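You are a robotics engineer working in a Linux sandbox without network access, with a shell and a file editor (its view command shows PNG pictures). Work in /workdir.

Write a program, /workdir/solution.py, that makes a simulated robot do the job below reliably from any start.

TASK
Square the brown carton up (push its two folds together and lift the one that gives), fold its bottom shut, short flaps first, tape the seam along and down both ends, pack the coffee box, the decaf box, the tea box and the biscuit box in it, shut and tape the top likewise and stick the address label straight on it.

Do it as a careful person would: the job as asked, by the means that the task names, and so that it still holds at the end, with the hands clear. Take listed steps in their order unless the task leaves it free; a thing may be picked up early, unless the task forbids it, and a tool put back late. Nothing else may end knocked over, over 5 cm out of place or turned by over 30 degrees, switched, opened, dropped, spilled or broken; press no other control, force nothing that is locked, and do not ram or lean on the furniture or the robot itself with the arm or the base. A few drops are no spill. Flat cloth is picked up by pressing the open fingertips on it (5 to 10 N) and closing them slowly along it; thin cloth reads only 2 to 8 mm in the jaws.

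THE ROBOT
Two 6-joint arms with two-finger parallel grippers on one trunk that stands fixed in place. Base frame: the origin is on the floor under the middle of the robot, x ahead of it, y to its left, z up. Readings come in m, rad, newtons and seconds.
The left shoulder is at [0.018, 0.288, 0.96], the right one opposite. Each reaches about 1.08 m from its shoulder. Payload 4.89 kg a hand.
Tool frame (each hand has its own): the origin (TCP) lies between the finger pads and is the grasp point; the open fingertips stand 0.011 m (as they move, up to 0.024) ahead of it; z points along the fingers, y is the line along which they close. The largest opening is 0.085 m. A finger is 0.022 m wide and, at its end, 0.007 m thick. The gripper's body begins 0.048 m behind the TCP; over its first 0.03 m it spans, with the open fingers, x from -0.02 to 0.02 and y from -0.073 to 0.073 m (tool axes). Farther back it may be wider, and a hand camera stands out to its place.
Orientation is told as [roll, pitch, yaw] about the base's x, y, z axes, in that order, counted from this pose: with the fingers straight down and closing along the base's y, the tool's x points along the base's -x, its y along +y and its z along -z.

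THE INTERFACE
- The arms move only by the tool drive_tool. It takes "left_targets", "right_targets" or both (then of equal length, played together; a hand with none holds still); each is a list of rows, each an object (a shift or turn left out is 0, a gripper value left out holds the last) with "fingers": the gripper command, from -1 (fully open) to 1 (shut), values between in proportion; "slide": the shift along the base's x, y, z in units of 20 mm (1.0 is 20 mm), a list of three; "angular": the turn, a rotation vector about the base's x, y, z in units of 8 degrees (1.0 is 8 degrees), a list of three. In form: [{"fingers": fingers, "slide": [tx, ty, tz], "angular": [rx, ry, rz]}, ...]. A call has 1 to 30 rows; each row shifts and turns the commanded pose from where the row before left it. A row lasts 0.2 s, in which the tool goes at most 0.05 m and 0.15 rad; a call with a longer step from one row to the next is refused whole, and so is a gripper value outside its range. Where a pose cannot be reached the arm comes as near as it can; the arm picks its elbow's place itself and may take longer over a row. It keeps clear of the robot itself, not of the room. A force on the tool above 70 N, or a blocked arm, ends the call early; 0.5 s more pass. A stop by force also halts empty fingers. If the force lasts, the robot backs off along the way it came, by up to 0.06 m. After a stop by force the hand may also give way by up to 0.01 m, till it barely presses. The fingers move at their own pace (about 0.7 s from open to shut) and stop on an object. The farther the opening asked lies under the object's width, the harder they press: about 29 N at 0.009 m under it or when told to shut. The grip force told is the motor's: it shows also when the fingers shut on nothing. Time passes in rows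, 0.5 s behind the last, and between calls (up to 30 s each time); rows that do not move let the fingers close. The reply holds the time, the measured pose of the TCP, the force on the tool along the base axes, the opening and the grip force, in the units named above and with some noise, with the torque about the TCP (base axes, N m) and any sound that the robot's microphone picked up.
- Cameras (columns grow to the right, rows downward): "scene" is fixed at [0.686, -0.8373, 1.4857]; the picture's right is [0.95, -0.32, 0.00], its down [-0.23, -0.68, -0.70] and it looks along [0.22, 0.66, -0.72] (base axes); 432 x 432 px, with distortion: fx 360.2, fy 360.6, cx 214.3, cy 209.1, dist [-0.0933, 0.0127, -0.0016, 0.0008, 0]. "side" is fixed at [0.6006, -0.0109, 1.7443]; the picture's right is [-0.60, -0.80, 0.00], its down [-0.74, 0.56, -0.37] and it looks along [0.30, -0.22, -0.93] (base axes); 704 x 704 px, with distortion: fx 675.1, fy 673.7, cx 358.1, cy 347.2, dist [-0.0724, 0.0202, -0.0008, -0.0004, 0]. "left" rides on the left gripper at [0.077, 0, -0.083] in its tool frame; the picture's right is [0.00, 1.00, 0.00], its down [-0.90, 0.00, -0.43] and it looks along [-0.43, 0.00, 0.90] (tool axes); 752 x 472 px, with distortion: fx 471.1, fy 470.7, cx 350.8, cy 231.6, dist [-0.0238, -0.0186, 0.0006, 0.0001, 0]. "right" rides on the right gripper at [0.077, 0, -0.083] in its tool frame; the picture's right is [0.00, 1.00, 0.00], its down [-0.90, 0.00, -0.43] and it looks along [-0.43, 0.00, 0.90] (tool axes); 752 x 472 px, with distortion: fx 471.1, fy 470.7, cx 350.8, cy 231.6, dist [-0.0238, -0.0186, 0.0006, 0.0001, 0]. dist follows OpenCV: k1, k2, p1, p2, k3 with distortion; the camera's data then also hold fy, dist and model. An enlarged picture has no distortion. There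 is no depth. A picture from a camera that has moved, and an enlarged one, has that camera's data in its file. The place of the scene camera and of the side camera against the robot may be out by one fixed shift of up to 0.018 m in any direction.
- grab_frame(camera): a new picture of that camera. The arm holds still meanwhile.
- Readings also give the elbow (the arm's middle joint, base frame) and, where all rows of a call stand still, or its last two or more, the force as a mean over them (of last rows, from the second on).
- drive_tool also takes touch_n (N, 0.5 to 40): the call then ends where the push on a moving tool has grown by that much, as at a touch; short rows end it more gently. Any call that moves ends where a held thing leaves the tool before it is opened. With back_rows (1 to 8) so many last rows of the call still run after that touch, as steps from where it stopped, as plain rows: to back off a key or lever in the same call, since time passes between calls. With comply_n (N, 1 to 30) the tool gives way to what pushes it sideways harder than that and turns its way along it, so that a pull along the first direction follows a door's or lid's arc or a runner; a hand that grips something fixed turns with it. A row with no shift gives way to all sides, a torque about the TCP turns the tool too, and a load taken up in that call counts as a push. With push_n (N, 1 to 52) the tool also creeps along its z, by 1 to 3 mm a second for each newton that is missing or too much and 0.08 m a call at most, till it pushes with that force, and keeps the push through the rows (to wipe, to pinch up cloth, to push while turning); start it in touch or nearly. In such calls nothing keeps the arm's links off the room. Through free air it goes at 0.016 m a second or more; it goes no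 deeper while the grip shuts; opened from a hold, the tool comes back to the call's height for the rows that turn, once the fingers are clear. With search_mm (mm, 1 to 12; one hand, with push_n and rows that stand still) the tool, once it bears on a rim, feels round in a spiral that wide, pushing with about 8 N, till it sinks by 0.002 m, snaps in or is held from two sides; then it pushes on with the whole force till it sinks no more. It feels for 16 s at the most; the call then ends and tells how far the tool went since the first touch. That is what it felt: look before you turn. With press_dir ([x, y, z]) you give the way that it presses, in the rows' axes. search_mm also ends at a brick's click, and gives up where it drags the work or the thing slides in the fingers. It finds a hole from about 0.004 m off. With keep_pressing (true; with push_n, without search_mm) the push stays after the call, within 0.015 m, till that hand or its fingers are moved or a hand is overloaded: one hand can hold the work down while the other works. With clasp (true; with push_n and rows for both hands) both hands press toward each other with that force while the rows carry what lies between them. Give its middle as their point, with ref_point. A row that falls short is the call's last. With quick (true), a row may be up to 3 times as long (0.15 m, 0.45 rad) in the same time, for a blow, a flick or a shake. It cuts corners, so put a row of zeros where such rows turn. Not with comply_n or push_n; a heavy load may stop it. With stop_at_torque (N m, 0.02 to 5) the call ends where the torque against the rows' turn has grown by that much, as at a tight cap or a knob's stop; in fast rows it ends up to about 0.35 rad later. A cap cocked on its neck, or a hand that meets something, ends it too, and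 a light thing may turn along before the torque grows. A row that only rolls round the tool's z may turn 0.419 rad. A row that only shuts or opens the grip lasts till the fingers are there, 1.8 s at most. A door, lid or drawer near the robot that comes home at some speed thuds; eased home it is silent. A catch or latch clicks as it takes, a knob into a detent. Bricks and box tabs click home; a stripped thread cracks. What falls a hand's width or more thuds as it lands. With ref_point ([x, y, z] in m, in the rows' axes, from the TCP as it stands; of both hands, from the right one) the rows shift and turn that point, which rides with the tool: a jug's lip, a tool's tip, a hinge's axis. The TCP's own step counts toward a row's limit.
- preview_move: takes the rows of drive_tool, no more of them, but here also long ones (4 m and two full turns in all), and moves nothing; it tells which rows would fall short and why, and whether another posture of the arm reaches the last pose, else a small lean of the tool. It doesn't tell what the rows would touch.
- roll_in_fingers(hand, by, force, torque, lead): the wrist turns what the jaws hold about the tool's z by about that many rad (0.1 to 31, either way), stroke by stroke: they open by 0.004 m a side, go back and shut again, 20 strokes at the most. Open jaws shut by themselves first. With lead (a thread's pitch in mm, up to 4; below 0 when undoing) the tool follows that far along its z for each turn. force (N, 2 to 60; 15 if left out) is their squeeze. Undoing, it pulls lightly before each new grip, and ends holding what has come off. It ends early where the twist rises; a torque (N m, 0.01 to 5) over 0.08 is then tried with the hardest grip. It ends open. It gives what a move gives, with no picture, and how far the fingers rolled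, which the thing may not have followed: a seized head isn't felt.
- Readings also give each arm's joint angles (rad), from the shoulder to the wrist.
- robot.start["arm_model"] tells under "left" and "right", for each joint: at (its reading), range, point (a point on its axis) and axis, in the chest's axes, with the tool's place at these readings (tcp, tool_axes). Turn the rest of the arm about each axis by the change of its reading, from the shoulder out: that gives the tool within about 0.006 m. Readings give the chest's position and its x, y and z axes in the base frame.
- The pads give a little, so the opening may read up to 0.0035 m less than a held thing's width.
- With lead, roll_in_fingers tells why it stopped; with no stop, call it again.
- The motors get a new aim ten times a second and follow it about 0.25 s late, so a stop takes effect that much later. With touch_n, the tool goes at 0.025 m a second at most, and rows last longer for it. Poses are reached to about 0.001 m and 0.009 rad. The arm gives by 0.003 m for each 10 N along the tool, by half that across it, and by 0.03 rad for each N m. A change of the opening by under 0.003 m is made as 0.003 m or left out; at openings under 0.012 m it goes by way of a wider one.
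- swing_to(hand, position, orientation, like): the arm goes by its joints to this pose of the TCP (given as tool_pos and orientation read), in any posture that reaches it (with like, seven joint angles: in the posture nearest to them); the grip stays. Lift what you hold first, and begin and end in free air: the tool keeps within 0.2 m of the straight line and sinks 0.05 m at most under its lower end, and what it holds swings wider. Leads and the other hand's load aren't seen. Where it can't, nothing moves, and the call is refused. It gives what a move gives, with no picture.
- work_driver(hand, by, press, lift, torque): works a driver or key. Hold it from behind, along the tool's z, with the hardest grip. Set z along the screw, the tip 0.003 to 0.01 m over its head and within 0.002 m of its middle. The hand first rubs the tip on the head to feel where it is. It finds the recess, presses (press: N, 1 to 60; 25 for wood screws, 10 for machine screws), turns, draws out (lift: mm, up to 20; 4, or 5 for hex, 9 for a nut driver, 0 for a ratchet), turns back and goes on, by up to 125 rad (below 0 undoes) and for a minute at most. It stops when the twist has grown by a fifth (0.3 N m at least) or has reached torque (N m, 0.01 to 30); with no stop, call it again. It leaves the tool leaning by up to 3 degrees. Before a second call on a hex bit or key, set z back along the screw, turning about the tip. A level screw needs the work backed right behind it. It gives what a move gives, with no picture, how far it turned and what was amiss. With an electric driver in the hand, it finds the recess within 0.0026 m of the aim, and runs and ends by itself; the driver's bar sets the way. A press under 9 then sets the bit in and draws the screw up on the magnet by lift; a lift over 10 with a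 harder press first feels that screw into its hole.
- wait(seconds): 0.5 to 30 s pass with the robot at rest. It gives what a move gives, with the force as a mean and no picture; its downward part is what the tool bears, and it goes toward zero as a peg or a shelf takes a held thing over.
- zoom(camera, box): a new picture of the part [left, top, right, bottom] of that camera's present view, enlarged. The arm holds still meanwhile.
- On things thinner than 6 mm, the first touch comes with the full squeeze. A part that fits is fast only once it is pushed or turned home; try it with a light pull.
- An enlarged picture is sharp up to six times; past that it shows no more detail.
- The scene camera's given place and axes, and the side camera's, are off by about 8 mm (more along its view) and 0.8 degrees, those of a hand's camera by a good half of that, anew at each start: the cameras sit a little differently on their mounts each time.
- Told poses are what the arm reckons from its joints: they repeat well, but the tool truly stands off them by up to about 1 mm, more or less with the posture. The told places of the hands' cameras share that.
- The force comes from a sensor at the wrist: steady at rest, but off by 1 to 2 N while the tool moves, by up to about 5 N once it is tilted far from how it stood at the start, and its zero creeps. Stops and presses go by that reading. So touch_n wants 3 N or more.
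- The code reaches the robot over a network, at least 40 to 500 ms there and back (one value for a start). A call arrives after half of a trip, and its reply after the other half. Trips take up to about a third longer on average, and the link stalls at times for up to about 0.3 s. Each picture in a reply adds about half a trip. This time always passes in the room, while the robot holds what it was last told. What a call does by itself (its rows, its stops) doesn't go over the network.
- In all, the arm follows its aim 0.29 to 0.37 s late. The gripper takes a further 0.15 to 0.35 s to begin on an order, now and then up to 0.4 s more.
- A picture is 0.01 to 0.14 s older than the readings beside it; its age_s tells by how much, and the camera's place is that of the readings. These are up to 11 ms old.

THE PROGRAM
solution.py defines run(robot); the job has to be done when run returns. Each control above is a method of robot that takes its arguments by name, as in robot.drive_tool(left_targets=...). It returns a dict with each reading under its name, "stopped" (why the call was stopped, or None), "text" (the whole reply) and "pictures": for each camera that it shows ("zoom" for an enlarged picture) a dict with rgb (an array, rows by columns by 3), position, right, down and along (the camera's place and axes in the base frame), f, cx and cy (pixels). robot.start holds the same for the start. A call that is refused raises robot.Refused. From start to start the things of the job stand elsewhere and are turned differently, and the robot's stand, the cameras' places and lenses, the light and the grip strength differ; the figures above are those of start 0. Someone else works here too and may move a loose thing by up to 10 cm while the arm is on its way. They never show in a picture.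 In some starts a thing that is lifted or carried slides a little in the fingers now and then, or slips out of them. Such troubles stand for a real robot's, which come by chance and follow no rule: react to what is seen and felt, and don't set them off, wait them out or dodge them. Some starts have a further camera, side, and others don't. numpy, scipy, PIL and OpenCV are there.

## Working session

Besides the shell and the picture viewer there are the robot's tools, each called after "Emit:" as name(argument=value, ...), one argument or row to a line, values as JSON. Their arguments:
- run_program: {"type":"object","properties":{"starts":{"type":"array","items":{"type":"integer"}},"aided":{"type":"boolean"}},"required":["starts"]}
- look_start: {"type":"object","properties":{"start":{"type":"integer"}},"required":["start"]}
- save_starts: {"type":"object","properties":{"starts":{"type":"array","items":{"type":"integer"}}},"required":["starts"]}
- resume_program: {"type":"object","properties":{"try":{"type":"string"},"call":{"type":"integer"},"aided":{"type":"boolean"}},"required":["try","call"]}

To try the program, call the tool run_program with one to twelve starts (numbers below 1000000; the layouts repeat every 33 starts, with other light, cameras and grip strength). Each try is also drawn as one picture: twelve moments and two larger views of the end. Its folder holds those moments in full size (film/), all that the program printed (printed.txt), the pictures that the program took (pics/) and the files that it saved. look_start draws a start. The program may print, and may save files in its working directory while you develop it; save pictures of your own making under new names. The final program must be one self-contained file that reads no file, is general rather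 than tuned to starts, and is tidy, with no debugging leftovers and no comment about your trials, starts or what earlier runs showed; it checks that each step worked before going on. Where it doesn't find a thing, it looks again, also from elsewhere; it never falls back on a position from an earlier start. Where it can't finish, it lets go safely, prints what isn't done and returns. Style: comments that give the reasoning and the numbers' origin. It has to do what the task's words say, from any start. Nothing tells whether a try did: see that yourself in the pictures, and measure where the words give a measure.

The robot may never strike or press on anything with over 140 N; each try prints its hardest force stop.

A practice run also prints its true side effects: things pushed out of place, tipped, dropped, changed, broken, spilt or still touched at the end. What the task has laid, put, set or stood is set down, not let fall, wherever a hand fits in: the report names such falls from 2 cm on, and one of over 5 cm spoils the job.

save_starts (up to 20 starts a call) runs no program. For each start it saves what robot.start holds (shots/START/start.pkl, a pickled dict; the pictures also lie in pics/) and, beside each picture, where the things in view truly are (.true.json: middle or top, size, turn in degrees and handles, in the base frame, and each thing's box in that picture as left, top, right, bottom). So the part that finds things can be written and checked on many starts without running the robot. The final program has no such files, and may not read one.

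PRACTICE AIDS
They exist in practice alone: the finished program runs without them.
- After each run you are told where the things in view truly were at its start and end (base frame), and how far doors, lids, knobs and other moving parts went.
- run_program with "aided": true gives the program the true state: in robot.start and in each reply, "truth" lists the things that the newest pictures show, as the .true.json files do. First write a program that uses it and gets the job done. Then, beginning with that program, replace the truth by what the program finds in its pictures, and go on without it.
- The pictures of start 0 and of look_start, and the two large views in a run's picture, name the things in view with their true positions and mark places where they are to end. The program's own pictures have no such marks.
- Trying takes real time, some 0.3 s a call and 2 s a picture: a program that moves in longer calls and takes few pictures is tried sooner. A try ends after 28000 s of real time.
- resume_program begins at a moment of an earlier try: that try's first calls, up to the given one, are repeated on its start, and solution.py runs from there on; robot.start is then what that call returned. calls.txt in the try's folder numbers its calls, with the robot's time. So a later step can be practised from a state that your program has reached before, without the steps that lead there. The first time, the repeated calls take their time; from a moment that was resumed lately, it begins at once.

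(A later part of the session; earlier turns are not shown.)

```bash
cd /workdir && ls && wc -l src/*
```

```text
__pycache__
dev
m.png
m2.png
m_scene.png
m_side.png
m_top.png
pics
runs
shots
solution.py
src
src_v1
src_v2
src_v3
src_v4
start0
   167 src/a_geometry.py
   298 src/b_arms.py
   384 src/c_eyes.py
  1088 src/d_job.py
  1937 total
```

```bash
cd /workdir && python3 dev/build.py dev && (NOISE=0.003 timeout 560 python3 dev/fake.py 0 1 2 3 4 5 6 7 8 9 10 11 12 13 14 15 > /tmp/f1.txt 2>&1 & NOISE=0.003 timeout 560 python3 dev/fake.py 16 17 18 19 20 21 22 23 24 25 26 27 28 29 30 31 32 > /tmp/f2.txt 2>&1; wait); cut -c1-220 /tmp/f1.txt /tmp/f2.txt
```

```text
0 e=0.63 y0=-0.13 mc,mt,mb,g-15/10,s lv=0.47 n=326 48s hand-fixed@grip_gun:1585=-2 | ok
1 e=0.48 y0=-0.11 mt,g-15/10 lv=0.55 n=303 38s hand-fixed@grip_gun:1585=-2 | ok
2 e=0.58 y0=-0.18 mb,g-30/10 lv=0.47 n=294 34s loads@fold_long_fl:1517=2 hand-fixed@grip_gun:1585=-2 | ok
3 e=0.48 y0=-0.18 mt,g0/10 lv=0.61 n=299 33s hand-fixed@grip_gun:1585=-2 | ok
4 e=0.60 y0=-0.16 mc,md,g0/10,mb lv=0.50 n=320 40s hand-fixed@grip_gun:1585=-2 | ok
5 e=0.53 y0=-0.10 mt,md,g-15/10 lv=0.47 n=302 40s hand-fixed@grip_gun:1585=-2 | ok
6 e=0.63 y0=-0.13 mc,g-45/10,md,dd,md lv=0.47 n=310 34s hand-fixed@grip_gun:1585=-2 | ok
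7 e=0.58 y0=-0.18 mc,md,dd,md,g-15/10,s lv=0.51 n=323 40s loads@fold_long_fl:1517=2 hand-fixed@grip_gun:1585=-2 | ok
8 e=0.58 y0=-0.18 mt,g-30/10 lv=0.49 n=299 33s loads@fold_long_fl:1517=2 hand-fixed@grip_gun:1585=-2 | ok
9 e=0.59 y0=-0.16 mc,g-15/10 lv=0.47 n=295 37s hand-fixed@grip_gun:1585=-2 | ok
10 e=0.54 y0=-0.19 g-15/10 lv=0.47 n=290 35s loads@fold_long_fl:1517=2 hand-fixed@grip_gun:1585=-2 | ok
11 e=0.58 y0=-0.19 mc,mb,g0/10,s lv=0.52 n=317 44s loads@fold_long_fl:1517=1 hand-fixed@grip_gun:1585=-2 | ok
12 e=0.58 y0=-0.07 mc,g-15/10 lv=0.47 n=294 38s hand-fixed@grip_gun:1585=-2 | ok
13 e=0.63 y0=-0.13 mc,mt,g-30/10 lv=0.47 n=307 42s hand-fixed@grip_gun:1585=-2 | ok
14 e=0.58 y0=-0.18 mc,g-15/10,mt lv=0.48 n=309 38s loads@fold_long_fl:1517=2 hand-fixed@grip_gun:1585=-2 | ok
15 e=0.58 y0=-0.18 mc,g-15/10,mb,db lv=0.49 n=305 31s loads@fold_long_fl:1517=2 hand-fixed@grip_gun:1585=-2 | ok
16 e=0.53 y0=-0.20 g-15/10 lv=0.50 n=285 34s loads@fold_long_fl:1517=1 hand-fixed@grip_gun:1585=-2 | ok
17 e=0.63 y0=-0.13 mc,g-30/10 lv=0.47 n=294 38s hand-fixed@grip_gun:1585=-2 | ok
18 e=0.53 y0=-0.15 mc,mt,g-15/10,mb lv=0.48 n=316 38s hand-fixed@grip_gun:1585=-2 | ok
19 e=0.63 y0=-0.13 mc,g-15/10 lv=0.47 n=294 36s hand-fixed@grip_gun:1585=-2 | ok
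20 e=0.59 y0=-0.12 mc,g-30/10 lv=0.47 n=294 38s hand-fixed@grip_gun:1585=-2 | ok
21 e=0.64 y0=-0.12 mc,md,g-15/10,mt lv=0.47 n=314 39s hand-fixed@grip_gun:1585=-2 | ok
22 e=0.58 y0=-0.07 mt,g-15/10,g0/10 lv=0.47 n=295 38s hand-fixed@bring_flat:1341=-4 hand-fixed@grip_gun:1585=-2 | ok
23 e=0.58 y0=-0.18 mc,mt,g-15/10 lv=0.49 n=309 43s loads@fold_long_fl:1517=2 hand-fixed@grip_gun:1585=-2 | ok
24 e=0.51 y0=-0.20 mt,g-15/10 lv=0.53 n=299 36s loads@fold_long_fl:1517=2 hand-fixed@grip_gun:1585=-2 | ok
25 e=0.58 y0=-0.19 mc,g-15/10,mt lv=0.47 n=310 37s loads@fold_long_fl:1517=1 hand-fixed@grip_gun:1585=-2 | ok
26 e=0.48 y0=-0.20 mc,md,g-30/10,mb lv=0.62 n=328 44s loads@fold_long_fl:1517=2 hand-fixed@grip_gun:1585=-2 | ok
27 e=0.53 y0=-0.12 mc,g-15/10 lv=0.47 n=296 37s hand-fixed@grip_gun:1585=-2 | ok
28 e=0.58 y0=-0.15 md,g-15/10 lv=0.47 n=292 34s hand-fixed@grip_gun:1585=-2 | ok
29 e=0.68 y0=-0.07 mc,mt,mb,md,g-49/10,s lv=0.47 n=341 58s hand-fixed@grip_gun:1585=0 loads@lay_tape:1743=-5 | ok
30 e=0.53 y0=-0.20 mc,g-15/10 lv=0.49 n=301 33s loads@fold_long_fl:1517=1 hand-fixed@grip_gun:1585=-2 | ok
31 e=0.55 y0=-0.12 mc,g-15/10,mt lv=0.47 n=304 25s hand-fixed@grip_gun:1585=-2 | ok
32 e=0.63 y0=-0.13 md,mb,g-45/10,mc lv=0.47 n=314 26s hand-fixed@grip_gun:1585=-2 | ok
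```

Emit:
run_program(
  starts=[42,47,49,53,54,56,57,58,63,64,92,98],
  aided=true,
)

```text
start 42: the program ran to its end; ended at 1168 s after 374 calls; force stops 0; side effects: none; picture: runs/055_start42/film.png
truly, at the start (base frame, m): brown carton middle [0.777, -0.192, 0.742], turned -75.0 degrees; coffee box middle [0.679, 0.074, 0.761], turned -37.0 degrees; brown carton inside top [0.734, -0.204, 0.818], turned -75.0 degrees; decaf box middle [0.708, 0.208, 0.761], turned 103.0 degrees; tea box middle [0.813, 0.031, 0.76], turned -77.0 degrees; biscuit box middle [0.856, 0.123, 0.759], turned 164.0 degrees; address label middle [0.991, 0.025, 0.815], turned -108.0 degrees; brown carton front bottom flap middle [0.691, -0.216, 0.742], turned to 0.0 degrees (shut 90.0, open 0.0); brown carton left bottom flap middle [0.685, -0.181, 0.748], turned to 0.0 degrees (shut 90.0, open 0.0); brown carton back bottom flap middle [0.731, -0.36, 0.751], turned to 0.0 degrees (shut 90.0, open 0.0); brown carton left wall middle [0.767, -0.158, 0.748], turned to 2.0 degrees (shut 90.0, open 0.0); brown carton back wall middle [0.816, -0.336, 0.751], turned to 178.0 degrees (shut 90.0, open 0.0); brown carton left top flap middle [0.849, -0.135, 0.748], turned to 0.0 degrees (shut 90.0, open 0.0); brown carton front top flap middle [0.862, -0.168, 0.742], turned to 0.0 degrees (shut 90.0, open 0.0); brown carton back top flap middle [0.902, -0.313, 0.751], turned to 0.0 degrees (shut 90.0, open 0.0); red tape gun middle [0.852, -0.522, 0.769], turned 3.0 degrees
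truly, at the end (base frame, m): brown carton middle [0.757, -0.129, 0.793], turned -70.0 degrees; coffee box middle [0.668, -0.112, 0.768], turned 110.0 degrees; brown carton inside top [0.684, -0.155, 0.748], turned -70.0 degrees; decaf box middle [0.701, -0.206, 0.768], turned -70.0 degrees; tea box middle [0.667, -0.112, 0.809], turned 110.0 degrees; biscuit box middle [0.701, -0.203, 0.808], turned 110.0 degrees; address label middle [0.649, -0.173, 0.845], turned -160.0 degrees; brown carton back top flap middle [0.649, -0.17, 0.843], turned to 90.1 degrees (shut 90.0, open 0.0); brown carton right top flap middle [0.709, -0.226, 0.839], turned to 89.8 degrees (shut 90.0, open 0.0)
truly, parts that move: brown carton front bottom flap turns from 90 (shut) to 0 (open) degrees: 0 at the start, 0 to 90.3 on the way, 89.9 at the end; brown carton left bottom flap turns from 90 (shut) to 0 (open) degrees: 0 at the start, 0 to 131.2 on the way, 89.7 at the end; brown carton back bottom flap turns from 90 (shut) to 0 (open) degrees: 0 at the start, -0.9 to 90.3 on the way, 89.9 at the end; brown carton left wall turns from 90 (shut) to 0 (open) degrees: 2 at the start, 2 to 97.7 on the way, 89 at the end; brown carton back wall turns from 90 (shut) to 0 (open) degrees: 178 at the start, 82.3 to 178 on the way, 91 at the end; brown carton left top flap turns from 90 (shut) to 0 (open) degrees: 0 at the start, 0 to 90 on the way, 89.8 at the end; brown carton front top flap turns from 90 (shut) to 0 (open) degrees: 0 at the start, -0.2 to 90.3 on the way, 90.1 at the end; brown carton back top flap turns from 90 (shut) to 0 (open) degrees: 0 at the start, 0 to 90.3 on the way, 90.1 at the end
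All steps are done.

start 47: the program ran to its end; ended at 981 s after 372 calls; force stops 0; side effects: none; picture: runs/055_start47/film.png
truly, at the start (base frame, m): brown carton middle [0.789, -0.194, 0.742], turned -112.0 degrees; coffee box middle [0.8, -0.002, 0.761], turned -46.0 degrees; brown carton inside top [0.748, -0.178, 0.818], turned -112.0 degrees; decaf box middle [0.644, 0.143, 0.761], turned -81.0 degrees; tea box middle [0.99, 0.138, 0.76], turned -72.0 degrees; biscuit box middle [0.753, 0.125, 0.759], turned 159.0 degrees; address label middle [0.989, -0.008, 0.815], turned -93.0 degrees; brown carton back bottom flap middle [0.651, -0.3, 0.751], turned to 0.0 degrees (shut 90.0, open 0.0); brown carton back wall middle [0.733, -0.333, 0.751], turned to 178.0 degrees (shut 90.0, open 0.0); brown carton front bottom flap middle [0.707, -0.161, 0.742], turned to 0.0 degrees (shut 90.0, open 0.0); brown carton left bottom flap middle [0.723, -0.13, 0.748], turned to 0.0 degrees (shut 90.0, open 0.0); brown carton left wall middle [0.802, -0.162, 0.748], turned to 2.0 degrees (shut 90.0, open 0.0); brown carton back top flap middle [0.816, -0.367, 0.751], turned to 0.0 degrees (shut 90.0, open 0.0); brown carton front top flap middle [0.872, -0.227, 0.742], turned to 0.0 degrees (shut 90.0, open 0.0); brown carton left top flap middle [0.881, -0.193, 0.748], turned to 0.0 degrees (shut 90.0, open 0.0); red tape gun middle [0.779, -0.604, 0.769], turned 11.0 degrees
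truly, at the end (base frame, m): brown carton middle [0.751, -0.15, 0.792], turned -71.0 degrees; coffee box middle [0.662, -0.129, 0.768], turned 109.0 degrees; decaf box middle [0.695, -0.221, 0.768], turned 110.0 degrees; tea box middle [0.662, -0.129, 0.809], turned 109.0 degrees; biscuit box middle [0.695, -0.222, 0.808], turned 109.0 degrees; address label middle [0.645, -0.189, 0.845], turned -160.0 degrees; brown carton back top flap middle [0.643, -0.189, 0.843], turned to 90.1 degrees (shut 90.0, open 0.0); brown carton right top flap middle [0.702, -0.245, 0.839], turned to 89.8 degrees (shut 90.0, open 0.0); brown carton back wall middle [0.607, -0.202, 0.792], turned to 91.0 degrees (shut 90.0, open 0.0); brown carton right wall middle [0.715, -0.281, 0.792], turned to 89.0 degrees (shut 90.0, open 0.0)
truly, parts that move: brown carton back bottom flap turns from 90 (shut) to 0 (open) degrees: 0 at the start, -0.3 to 90.3 on the way, 90 at the end; brown carton back wall turns from 90 (shut) to 0 (open) degrees: 178 at the start, 63.6 to 178 on the way, 91 at the end; brown carton front bottom flap turns from 90 (shut) to 0 (open) degrees: 0 at the start, -0.1 to 90.3 on the way, 90 at the end; brown carton left bottom flap turns from 90 (shut) to 0 (open) degrees: 0 at the start, 0 to 127.7 on the way, 89.7 at the end; brown carton left wall turns from 90 (shut) to 0 (open) degrees: 2 at the start, 2 to 116.4 on the way, 89 at the end; brown carton back top flap turns from 90 (shut) to 0 (open) degrees: 0 at the start, 0 to 90.3 on the way, 90.1 at the end; brown carton front top flap turns from 90 (shut) to 0 (open) degrees: 0 at the start, -0.3 to 90.3 on the way, 90.1 at the end; brown carton left top flap turns from 90 (shut) to 0 (open) degrees: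 0 at the start, 0 to 90 on the way, 89.8 at the end
All steps are done.

start 49: the program ran to its end; ended at 964 s after 348 calls; force stops 0; side effects: none; picture: runs/055_start49/film.png
truly, at the start (base frame, m): brown carton middle [0.746, -0.196, 0.742], turned -99.0 degrees; coffee box middle [0.632, 0.109, 0.761], turned -110.0 degrees; brown carton inside top [0.702, -0.188, 0.818], turned -99.0 degrees; decaf box middle [0.643, 0.306, 0.761], turned -108.0 degrees; tea box middle [0.75, 0.053, 0.76], turned 34.0 degrees; biscuit box middle [0.781, 0.265, 0.759], turned -97.0 degrees; address label middle [0.895, 0.098, 0.815], turned -117.0 degrees; brown carton back bottom flap middle [0.634, -0.329, 0.751], turned to 0.0 degrees (shut 90.0, open 0.0); brown carton back wall middle [0.722, -0.344, 0.751], turned to 178.0 degrees (shut 90.0, open 0.0); brown carton front bottom flap middle [0.659, -0.181, 0.742], turned to 0.0 degrees (shut 90.0, open 0.0); brown carton left bottom flap middle [0.668, -0.147, 0.748], turned to 0.0 degrees (shut 90.0, open 0.0); brown carton back top flap middle [0.81, -0.358, 0.751], turned to 0.0 degrees (shut 90.0, open 0.0); brown carton left wall middle [0.752, -0.161, 0.748], turned to 2.0 degrees (shut 90.0, open 0.0); brown carton front top flap middle [0.834, -0.21, 0.742], turned to 0.0 degrees (shut 90.0, open 0.0); brown carton left top flap middle [0.836, -0.175, 0.748], turned to 0.0 degrees (shut 90.0, open 0.0); label feeder middle [0.897, 0.096, 0.777], turned -117.0 degrees
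truly, at the end (base frame, m): brown carton middle [0.7, -0.164, 0.793], turned -70.0 degrees; coffee box middle [0.609, -0.143, 0.768], turned -71.0 degrees; brown carton inside top [0.628, -0.19, 0.748], turned -70.0 degrees; decaf box middle [0.641, -0.237, 0.768], turned 109.0 degrees; tea box middle [0.61, -0.143, 0.809], turned 109.0 degrees; biscuit box middle [0.642, -0.237, 0.808], turned 110.0 degrees; address label middle [0.594, -0.207, 0.845], turned -161.0 degrees; brown carton right top flap middle [0.652, -0.261, 0.839], turned to 89.8 degrees (shut 90.0, open 0.0); brown carton back top flap middle [0.592, -0.205, 0.843], turned to 90.1 degrees (shut 90.0, open 0.0); brown carton back wall middle [0.556, -0.218, 0.792], turned to 91.0 degrees (shut 90.0, open 0.0); brown carton right wall middle [0.665, -0.296, 0.792], turned to 89.0 degrees (shut 90.0, open 0.0); brown carton front top flap middle [0.664, -0.177, 0.843], turned to 90.1 degrees (shut 90.0, open 0.0); brown carton left top flap middle [0.604, -0.121, 0.839], turned to 89.8 degrees (shut 90.0, open 0.0)
truly, parts that move: brown carton back bottom flap turns from 90 (shut) to 0 (open) degrees: 0 at the start, -0.5 to 90.3 on the way, 90 at the end; brown carton back wall turns from 90 (shut) to 0 (open) degrees: 178 at the start, 69.4 to 178 on the way, 91 at the end; brown carton front bottom flap turns from 90 (shut) to 0 (open) degrees: 0 at the start, -0.2 to 90.3 on the way, 90 at the end; brown carton left bottom flap turns from 90 (shut) to 0 (open) degrees: 0 at the start, 0 to 125 on the way, 89.7 at the end; brown carton back top flap turns from 90 (shut) to 0 (open) degrees: 0 at the start, 0 to 90.3 on the way, 90.1 at the end; brown carton left wall turns from 90 (shut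) to 0 (open) degrees: 2 at the start, 2 to 110.6 on the way, 89 at the end; brown carton front top flap turns from 90 (shut) to 0 (open) degrees: 0 at the start, -1 to 90.3 on the way, 90.1 at the end; brown carton left top flap turns from 90 (shut) to 0 (open) degrees: 0 at the start, 0 to 90 on the way, 89.8 at the end
All steps are done.

start 53: the program ran to its end; ended at 974 s after 357 calls; force stops 0; side effects: none; picture: runs/055_start53/film.png
truly, at the start (base frame, m): brown carton middle [0.792, -0.11, 0.742], turned -90.0 degrees; coffee box middle [0.765, 0.074, 0.761], turned 126.0 degrees; brown carton inside top [0.747, -0.11, 0.818], turned -90.0 degrees; decaf box middle [0.638, 0.266, 0.761], turned -108.0 degrees; tea box middle [0.778, 0.191, 0.76], turned -151.0 degrees; biscuit box middle [0.893, 0.245, 0.759], turned 40.0 degrees; address label middle [0.933, 0.12, 0.815], turned -90.0 degrees; brown carton back bottom flap middle [0.704, -0.26, 0.751], turned to 0.0 degrees (shut 90.0, open 0.0); brown carton right bottom flap middle [0.708, -0.295, 0.744], turned to -0.0 degrees (shut 90.0, open 0.0); brown carton back wall middle [0.793, -0.26, 0.751], turned to 178.0 degrees (shut 90.0, open 0.0); brown carton right wall middle [0.793, -0.295, 0.744], turned to 2.0 degrees (shut 90.0, open 0.0); brown carton front bottom flap middle [0.703, -0.11, 0.742], turned to 0.0 degrees (shut 90.0, open 0.0); brown carton left bottom flap middle [0.707, -0.075, 0.748], turned to 0.0 degrees (shut 90.0, open 0.0); brown carton back top flap middle [0.882, -0.259, 0.751], turned to 0.0 degrees (shut 90.0, open 0.0); brown carton left wall middle [0.792, -0.075, 0.748], turned to 2.0 degrees (shut 90.0, open 0.0); brown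 carton right top flap middle [0.878, -0.294, 0.744], turned to -0.0 degrees (shut 90.0, open 0.0)
truly, at the end (base frame, m): brown carton middle [0.753, -0.095, 0.793], turned -70.0 degrees; coffee box middle [0.664, -0.081, 0.768], turned -70.0 degrees; brown carton inside top [0.681, -0.122, 0.748], turned -70.0 degrees; decaf box middle [0.697, -0.171, 0.768], turned 110.0 degrees; tea box middle [0.664, -0.08, 0.809], turned -70.0 degrees; biscuit box middle [0.696, -0.17, 0.808], turned 110.0 degrees; address label middle [0.647, -0.14, 0.845], turned -160.0 degrees; brown carton right top flap middle [0.706, -0.192, 0.839], turned to 89.8 degrees (shut 90.0, open 0.0); brown carton back top flap middle [0.645, -0.138, 0.843], turned to 90.1 degrees (shut 90.0, open 0.0)
truly, parts that move: brown carton back bottom flap turns from 90 (shut) to 0 (open) degrees: 0 at the start, -0.5 to 90.3 on the way, 90 at the end; brown carton right bottom flap turns from 90 (shut) to 0 (open) degrees: -0 at the start, -0 to 129.5 on the way, 89.7 at the end; brown carton back wall turns from 90 (shut) to 0 (open) degrees: 178 at the start, 82.5 to 178 on the way, 90.9 at the end; brown carton right wall turns from 90 (shut) to 0 (open) degrees: 2 at the start, 2 to 97.5 on the way, 89.1 at the end; brown carton front bottom flap turns from 90 (shut) to 0 (open) degrees: 0 at the start, -0.1 to 90.3 on the way, 90 at the end; brown carton left bottom flap turns from 90 (shut) to 0 (open) degrees: 0 at the start, 0 to 124.7 on the way, 89.7 at the end; brown carton back top flap turns from 90 (shut) to 0 (open) degrees: 0 at the start, 0 to 90.3 on the way, 90.1 at the end; brown carton left wall turns from 90 (shut) to 0 (open) degrees: 2 at the start, 2 to 97.5 on the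 way, 89.1 at the end
All steps are done.

start 54: the program ran to its end; ended at 1047 s after 375 calls; force stops 0; side effects: none; picture: runs/055_start54/film.png
truly, at the start (base frame, m): brown carton middle [0.855, -0.189, 0.742], turned -129.0 degrees; coffee box middle [0.832, 0.031, 0.761], turned 62.0 degrees; brown carton inside top [0.82, -0.161, 0.818], turned -129.0 degrees; decaf box middle [0.698, 0.035, 0.761], turned 170.0 degrees; tea box middle [1.007, 0.191, 0.76], turned 110.0 degrees; biscuit box middle [0.842, 0.21, 0.759], turned -59.0 degrees; address label middle [1.0, 0.039, 0.815], turned -109.0 degrees; brown carton back bottom flap middle [0.691, -0.25, 0.751], turned to 0.0 degrees (shut 90.0, open 0.0); brown carton right bottom flap middle [0.672, -0.28, 0.744], turned to -0.0 degrees (shut 90.0, open 0.0); brown carton back wall middle [0.76, -0.306, 0.751], turned to 178.0 degrees (shut 90.0, open 0.0); brown carton right wall middle [0.738, -0.333, 0.744], turned to 2.0 degrees (shut 90.0, open 0.0); brown carton right top flap middle [0.804, -0.387, 0.744], turned to -0.0 degrees (shut 90.0, open 0.0); brown carton back top flap middle [0.829, -0.362, 0.751], turned to 0.0 degrees (shut 90.0, open 0.0); brown carton front bottom flap middle [0.786, -0.133, 0.742], turned to 0.0 degrees (shut 90.0, open 0.0); brown carton left bottom flap middle [0.811, -0.109, 0.748], turned to 0.0 degrees (shut 90.0, open 0.0); brown carton left wall middle [0.877, -0.162, 0.748], turned to 2.0 degrees (shut 90.0, open 0.0)
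truly, at the end (base frame, m): brown carton middle [0.803, -0.098, 0.792], turned -70.0 degrees; coffee box middle [0.713, -0.082, 0.768], turned 110.0 degrees; brown carton inside top [0.731, -0.124, 0.748], turned -70.0 degrees; decaf box middle [0.748, -0.174, 0.768], turned 111.0 degrees; tea box middle [0.712, -0.083, 0.809], turned -69.0 degrees; biscuit box middle [0.748, -0.173, 0.808], turned -70.0 degrees; address label middle [0.696, -0.142, 0.845], turned -161.0 degrees
truly, parts that move: brown carton back bottom flap turns from 90 (shut) to 0 (open) degrees: 0 at the start, -0.5 to 90.3 on the way, 90 at the end; brown carton right bottom flap turns from 90 (shut) to 0 (open) degrees: -0 at the start, -0 to 127.7 on the way, 89.7 at the end; brown carton back wall turns from 90 (shut) to 0 (open) degrees: 178 at the start, 82.3 to 178 on the way, 91 at the end; brown carton right wall turns from 90 (shut) to 0 (open) degrees: 2 at the start, 2 to 97.7 on the way, 89 at the end; brown carton right top flap turns from 90 (shut) to 0 (open) degrees: -0 at the start, -0 to 90 on the way, 89.8 at the end; brown carton back top flap turns from 90 (shut) to 0 (open) degrees: 0 at the start, -0.2 to 90.3 on the way, 90.1 at the end; brown carton front bottom flap turns from 90 (shut) to 0 (open) degrees: 0 at the start, -0.8 to 90.3 on the way, 90 at the end; brown carton left bottom flap turns from 90 (shut) to 0 (open) degrees: 0 at the start, 0 to 127.4 on the way, 89.7 at the end
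All steps are done.

start 56: the program ran to its end; ended at 1088 s after 378 calls; force stops 0; side effects: none; picture: runs/055_start56/film.png
truly, at the start (base frame, m): brown carton middle [0.77, -0.205, 0.742], turned -90.0 degrees; coffee box middle [0.665, -0.005, 0.761], turned -86.0 degrees; brown carton inside top [0.725, -0.205, 0.818], turned -90.0 degrees; decaf box middle [0.692, 0.114, 0.761], turned 28.0 degrees; tea box middle [0.784, -0.03, 0.76], turned -175.0 degrees; biscuit box middle [0.82, 0.146, 0.759], turned 52.0 degrees; address label middle [0.933, 0.02, 0.815], turned -90.0 degrees; brown carton back bottom flap middle [0.681, -0.355, 0.751], turned to 0.0 degrees (shut 90.0, open 0.0); brown carton front bottom flap middle [0.681, -0.205, 0.742], turned to 0.0 degrees (shut 90.0, open 0.0); brown carton right bottom flap middle [0.685, -0.39, 0.744], turned to -0.0 degrees (shut 90.0, open 0.0); brown carton left bottom flap middle [0.685, -0.17, 0.748], turned to 0.0 degrees (shut 90.0, open 0.0); brown carton back wall middle [0.77, -0.355, 0.751], turned to 178.0 degrees (shut 90.0, open 0.0); brown carton right wall middle [0.77, -0.39, 0.744], turned to 2.0 degrees (shut 90.0, open 0.0); brown carton left wall middle [0.77, -0.17, 0.748], turned to 2.0 degrees (shut 90.0, open 0.0); brown carton back top flap middle [0.859, -0.355, 0.751], turned to 0.0 degrees (shut 90.0, open 0.0); brown carton front top flap middle [0.859, -0.205, 0.742], turned to 0.0 degrees (shut 90.0, open 0.0)
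truly, at the end (base frame, m): brown carton middle [0.747, -0.146, 0.793], turned -71.0 degrees; coffee box middle [0.656, -0.123, 0.768], turned 109.0 degrees; brown carton inside top [0.675, -0.171, 0.748], turned -71.0 degrees; decaf box middle [0.689, -0.218, 0.768], turned -71.0 degrees; tea box middle [0.657, -0.125, 0.809], turned 109.0 degrees; biscuit box middle [0.69, -0.219, 0.808], turned -71.0 degrees; address label middle [0.642, -0.186, 0.845], turned -160.0 degrees; brown carton back top flap middle [0.639, -0.186, 0.843], turned to 90.1 degrees (shut 90.0, open 0.0); brown carton right top flap middle [0.699, -0.242, 0.839], turned to 89.8 degrees (shut 90.0, open 0.0); brown carton back wall middle [0.603, -0.199, 0.792], turned to 91.0 degrees (shut 90.0, open 0.0); brown carton right wall middle [0.712, -0.278, 0.792], turned to 89.0 degrees (shut 90.0, open 0.0)
truly, parts that move: brown carton back bottom flap turns from 90 (shut) to 0 (open) degrees: 0 at the start, -0.5 to 90.3 on the way, 89.9 at the end; brown carton front bottom flap turns from 90 (shut) to 0 (open) degrees: 0 at the start, 0 to 90.3 on the way, 89.9 at the end; brown carton right bottom flap turns from 90 (shut) to 0 (open) degrees: -0 at the start, -0 to 126.4 on the way, 89.7 at the end; brown carton left bottom flap turns from 90 (shut) to 0 (open) degrees: 0 at the start, 0 to 126.9 on the way, 89.7 at the end; brown carton back wall turns from 90 (shut) to 0 (open) degrees: 178 at the start, 67.3 to 178 on the way, 91 at the end; brown carton right wall turns from 90 (shut) to 0 (open) degrees: 2 at the start, 2 to 112.7 on the way, 89 at the end; brown carton left wall turns from 90 (shut) to 0 (open) degrees: 2 at the start, 2 to 112.7 on the way, 89 at the end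; brown carton back top flap turns from 90 (shut) to 0 (open) degrees: 0 at the start, 0 to 90.3 on the way, 90.1 at the end
All steps are done.

start 57: the program ran to its end; ended at 1610 s after 570 calls; force stops 0; side effects: none; picture: runs/055_start57/film.png
truly, at the start (base frame, m): brown carton middle [0.67, -0.155, 0.742], turned -90.0 degrees; coffee box middle [0.565, 0.045, 0.761], turned -86.0 degrees; brown carton inside top [0.625, -0.155, 0.818], turned -90.0 degrees; decaf box middle [0.56, 0.195, 0.761], turned 26.0 degrees; tea box middle [0.694, 0.021, 0.76], turned -78.0 degrees; biscuit box middle [0.718, 0.171, 0.759], turned 57.0 degrees; address label middle [0.833, 0.07, 0.815], turned -90.0 degrees; brown carton front bottom flap middle [0.581, -0.155, 0.742], turned to 0.0 degrees (shut 90.0, open 0.0); brown carton left bottom flap middle [0.585, -0.12, 0.748], turned to 0.0 degrees (shut 90.0, open 0.0); brown carton back bottom flap middle [0.581, -0.305, 0.751], turned to 0.0 degrees (shut 90.0, open 0.0); brown carton right bottom flap middle [0.585, -0.34, 0.744], turned to -0.0 degrees (shut 90.0, open 0.0); brown carton left wall middle [0.67, -0.12, 0.748], turned to 2.0 degrees (shut 90.0, open 0.0); brown carton back wall middle [0.67, -0.305, 0.751], turned to 178.0 degrees (shut 90.0, open 0.0); brown carton right wall middle [0.67, -0.34, 0.744], turned to 2.0 degrees (shut 90.0, open 0.0); brown carton left top flap middle [0.755, -0.12, 0.748], turned to 0.0 degrees (shut 90.0, open 0.0); brown carton front top flap middle [0.759, -0.155, 0.742], turned to 0.0 degrees (shut 90.0, open 0.0)
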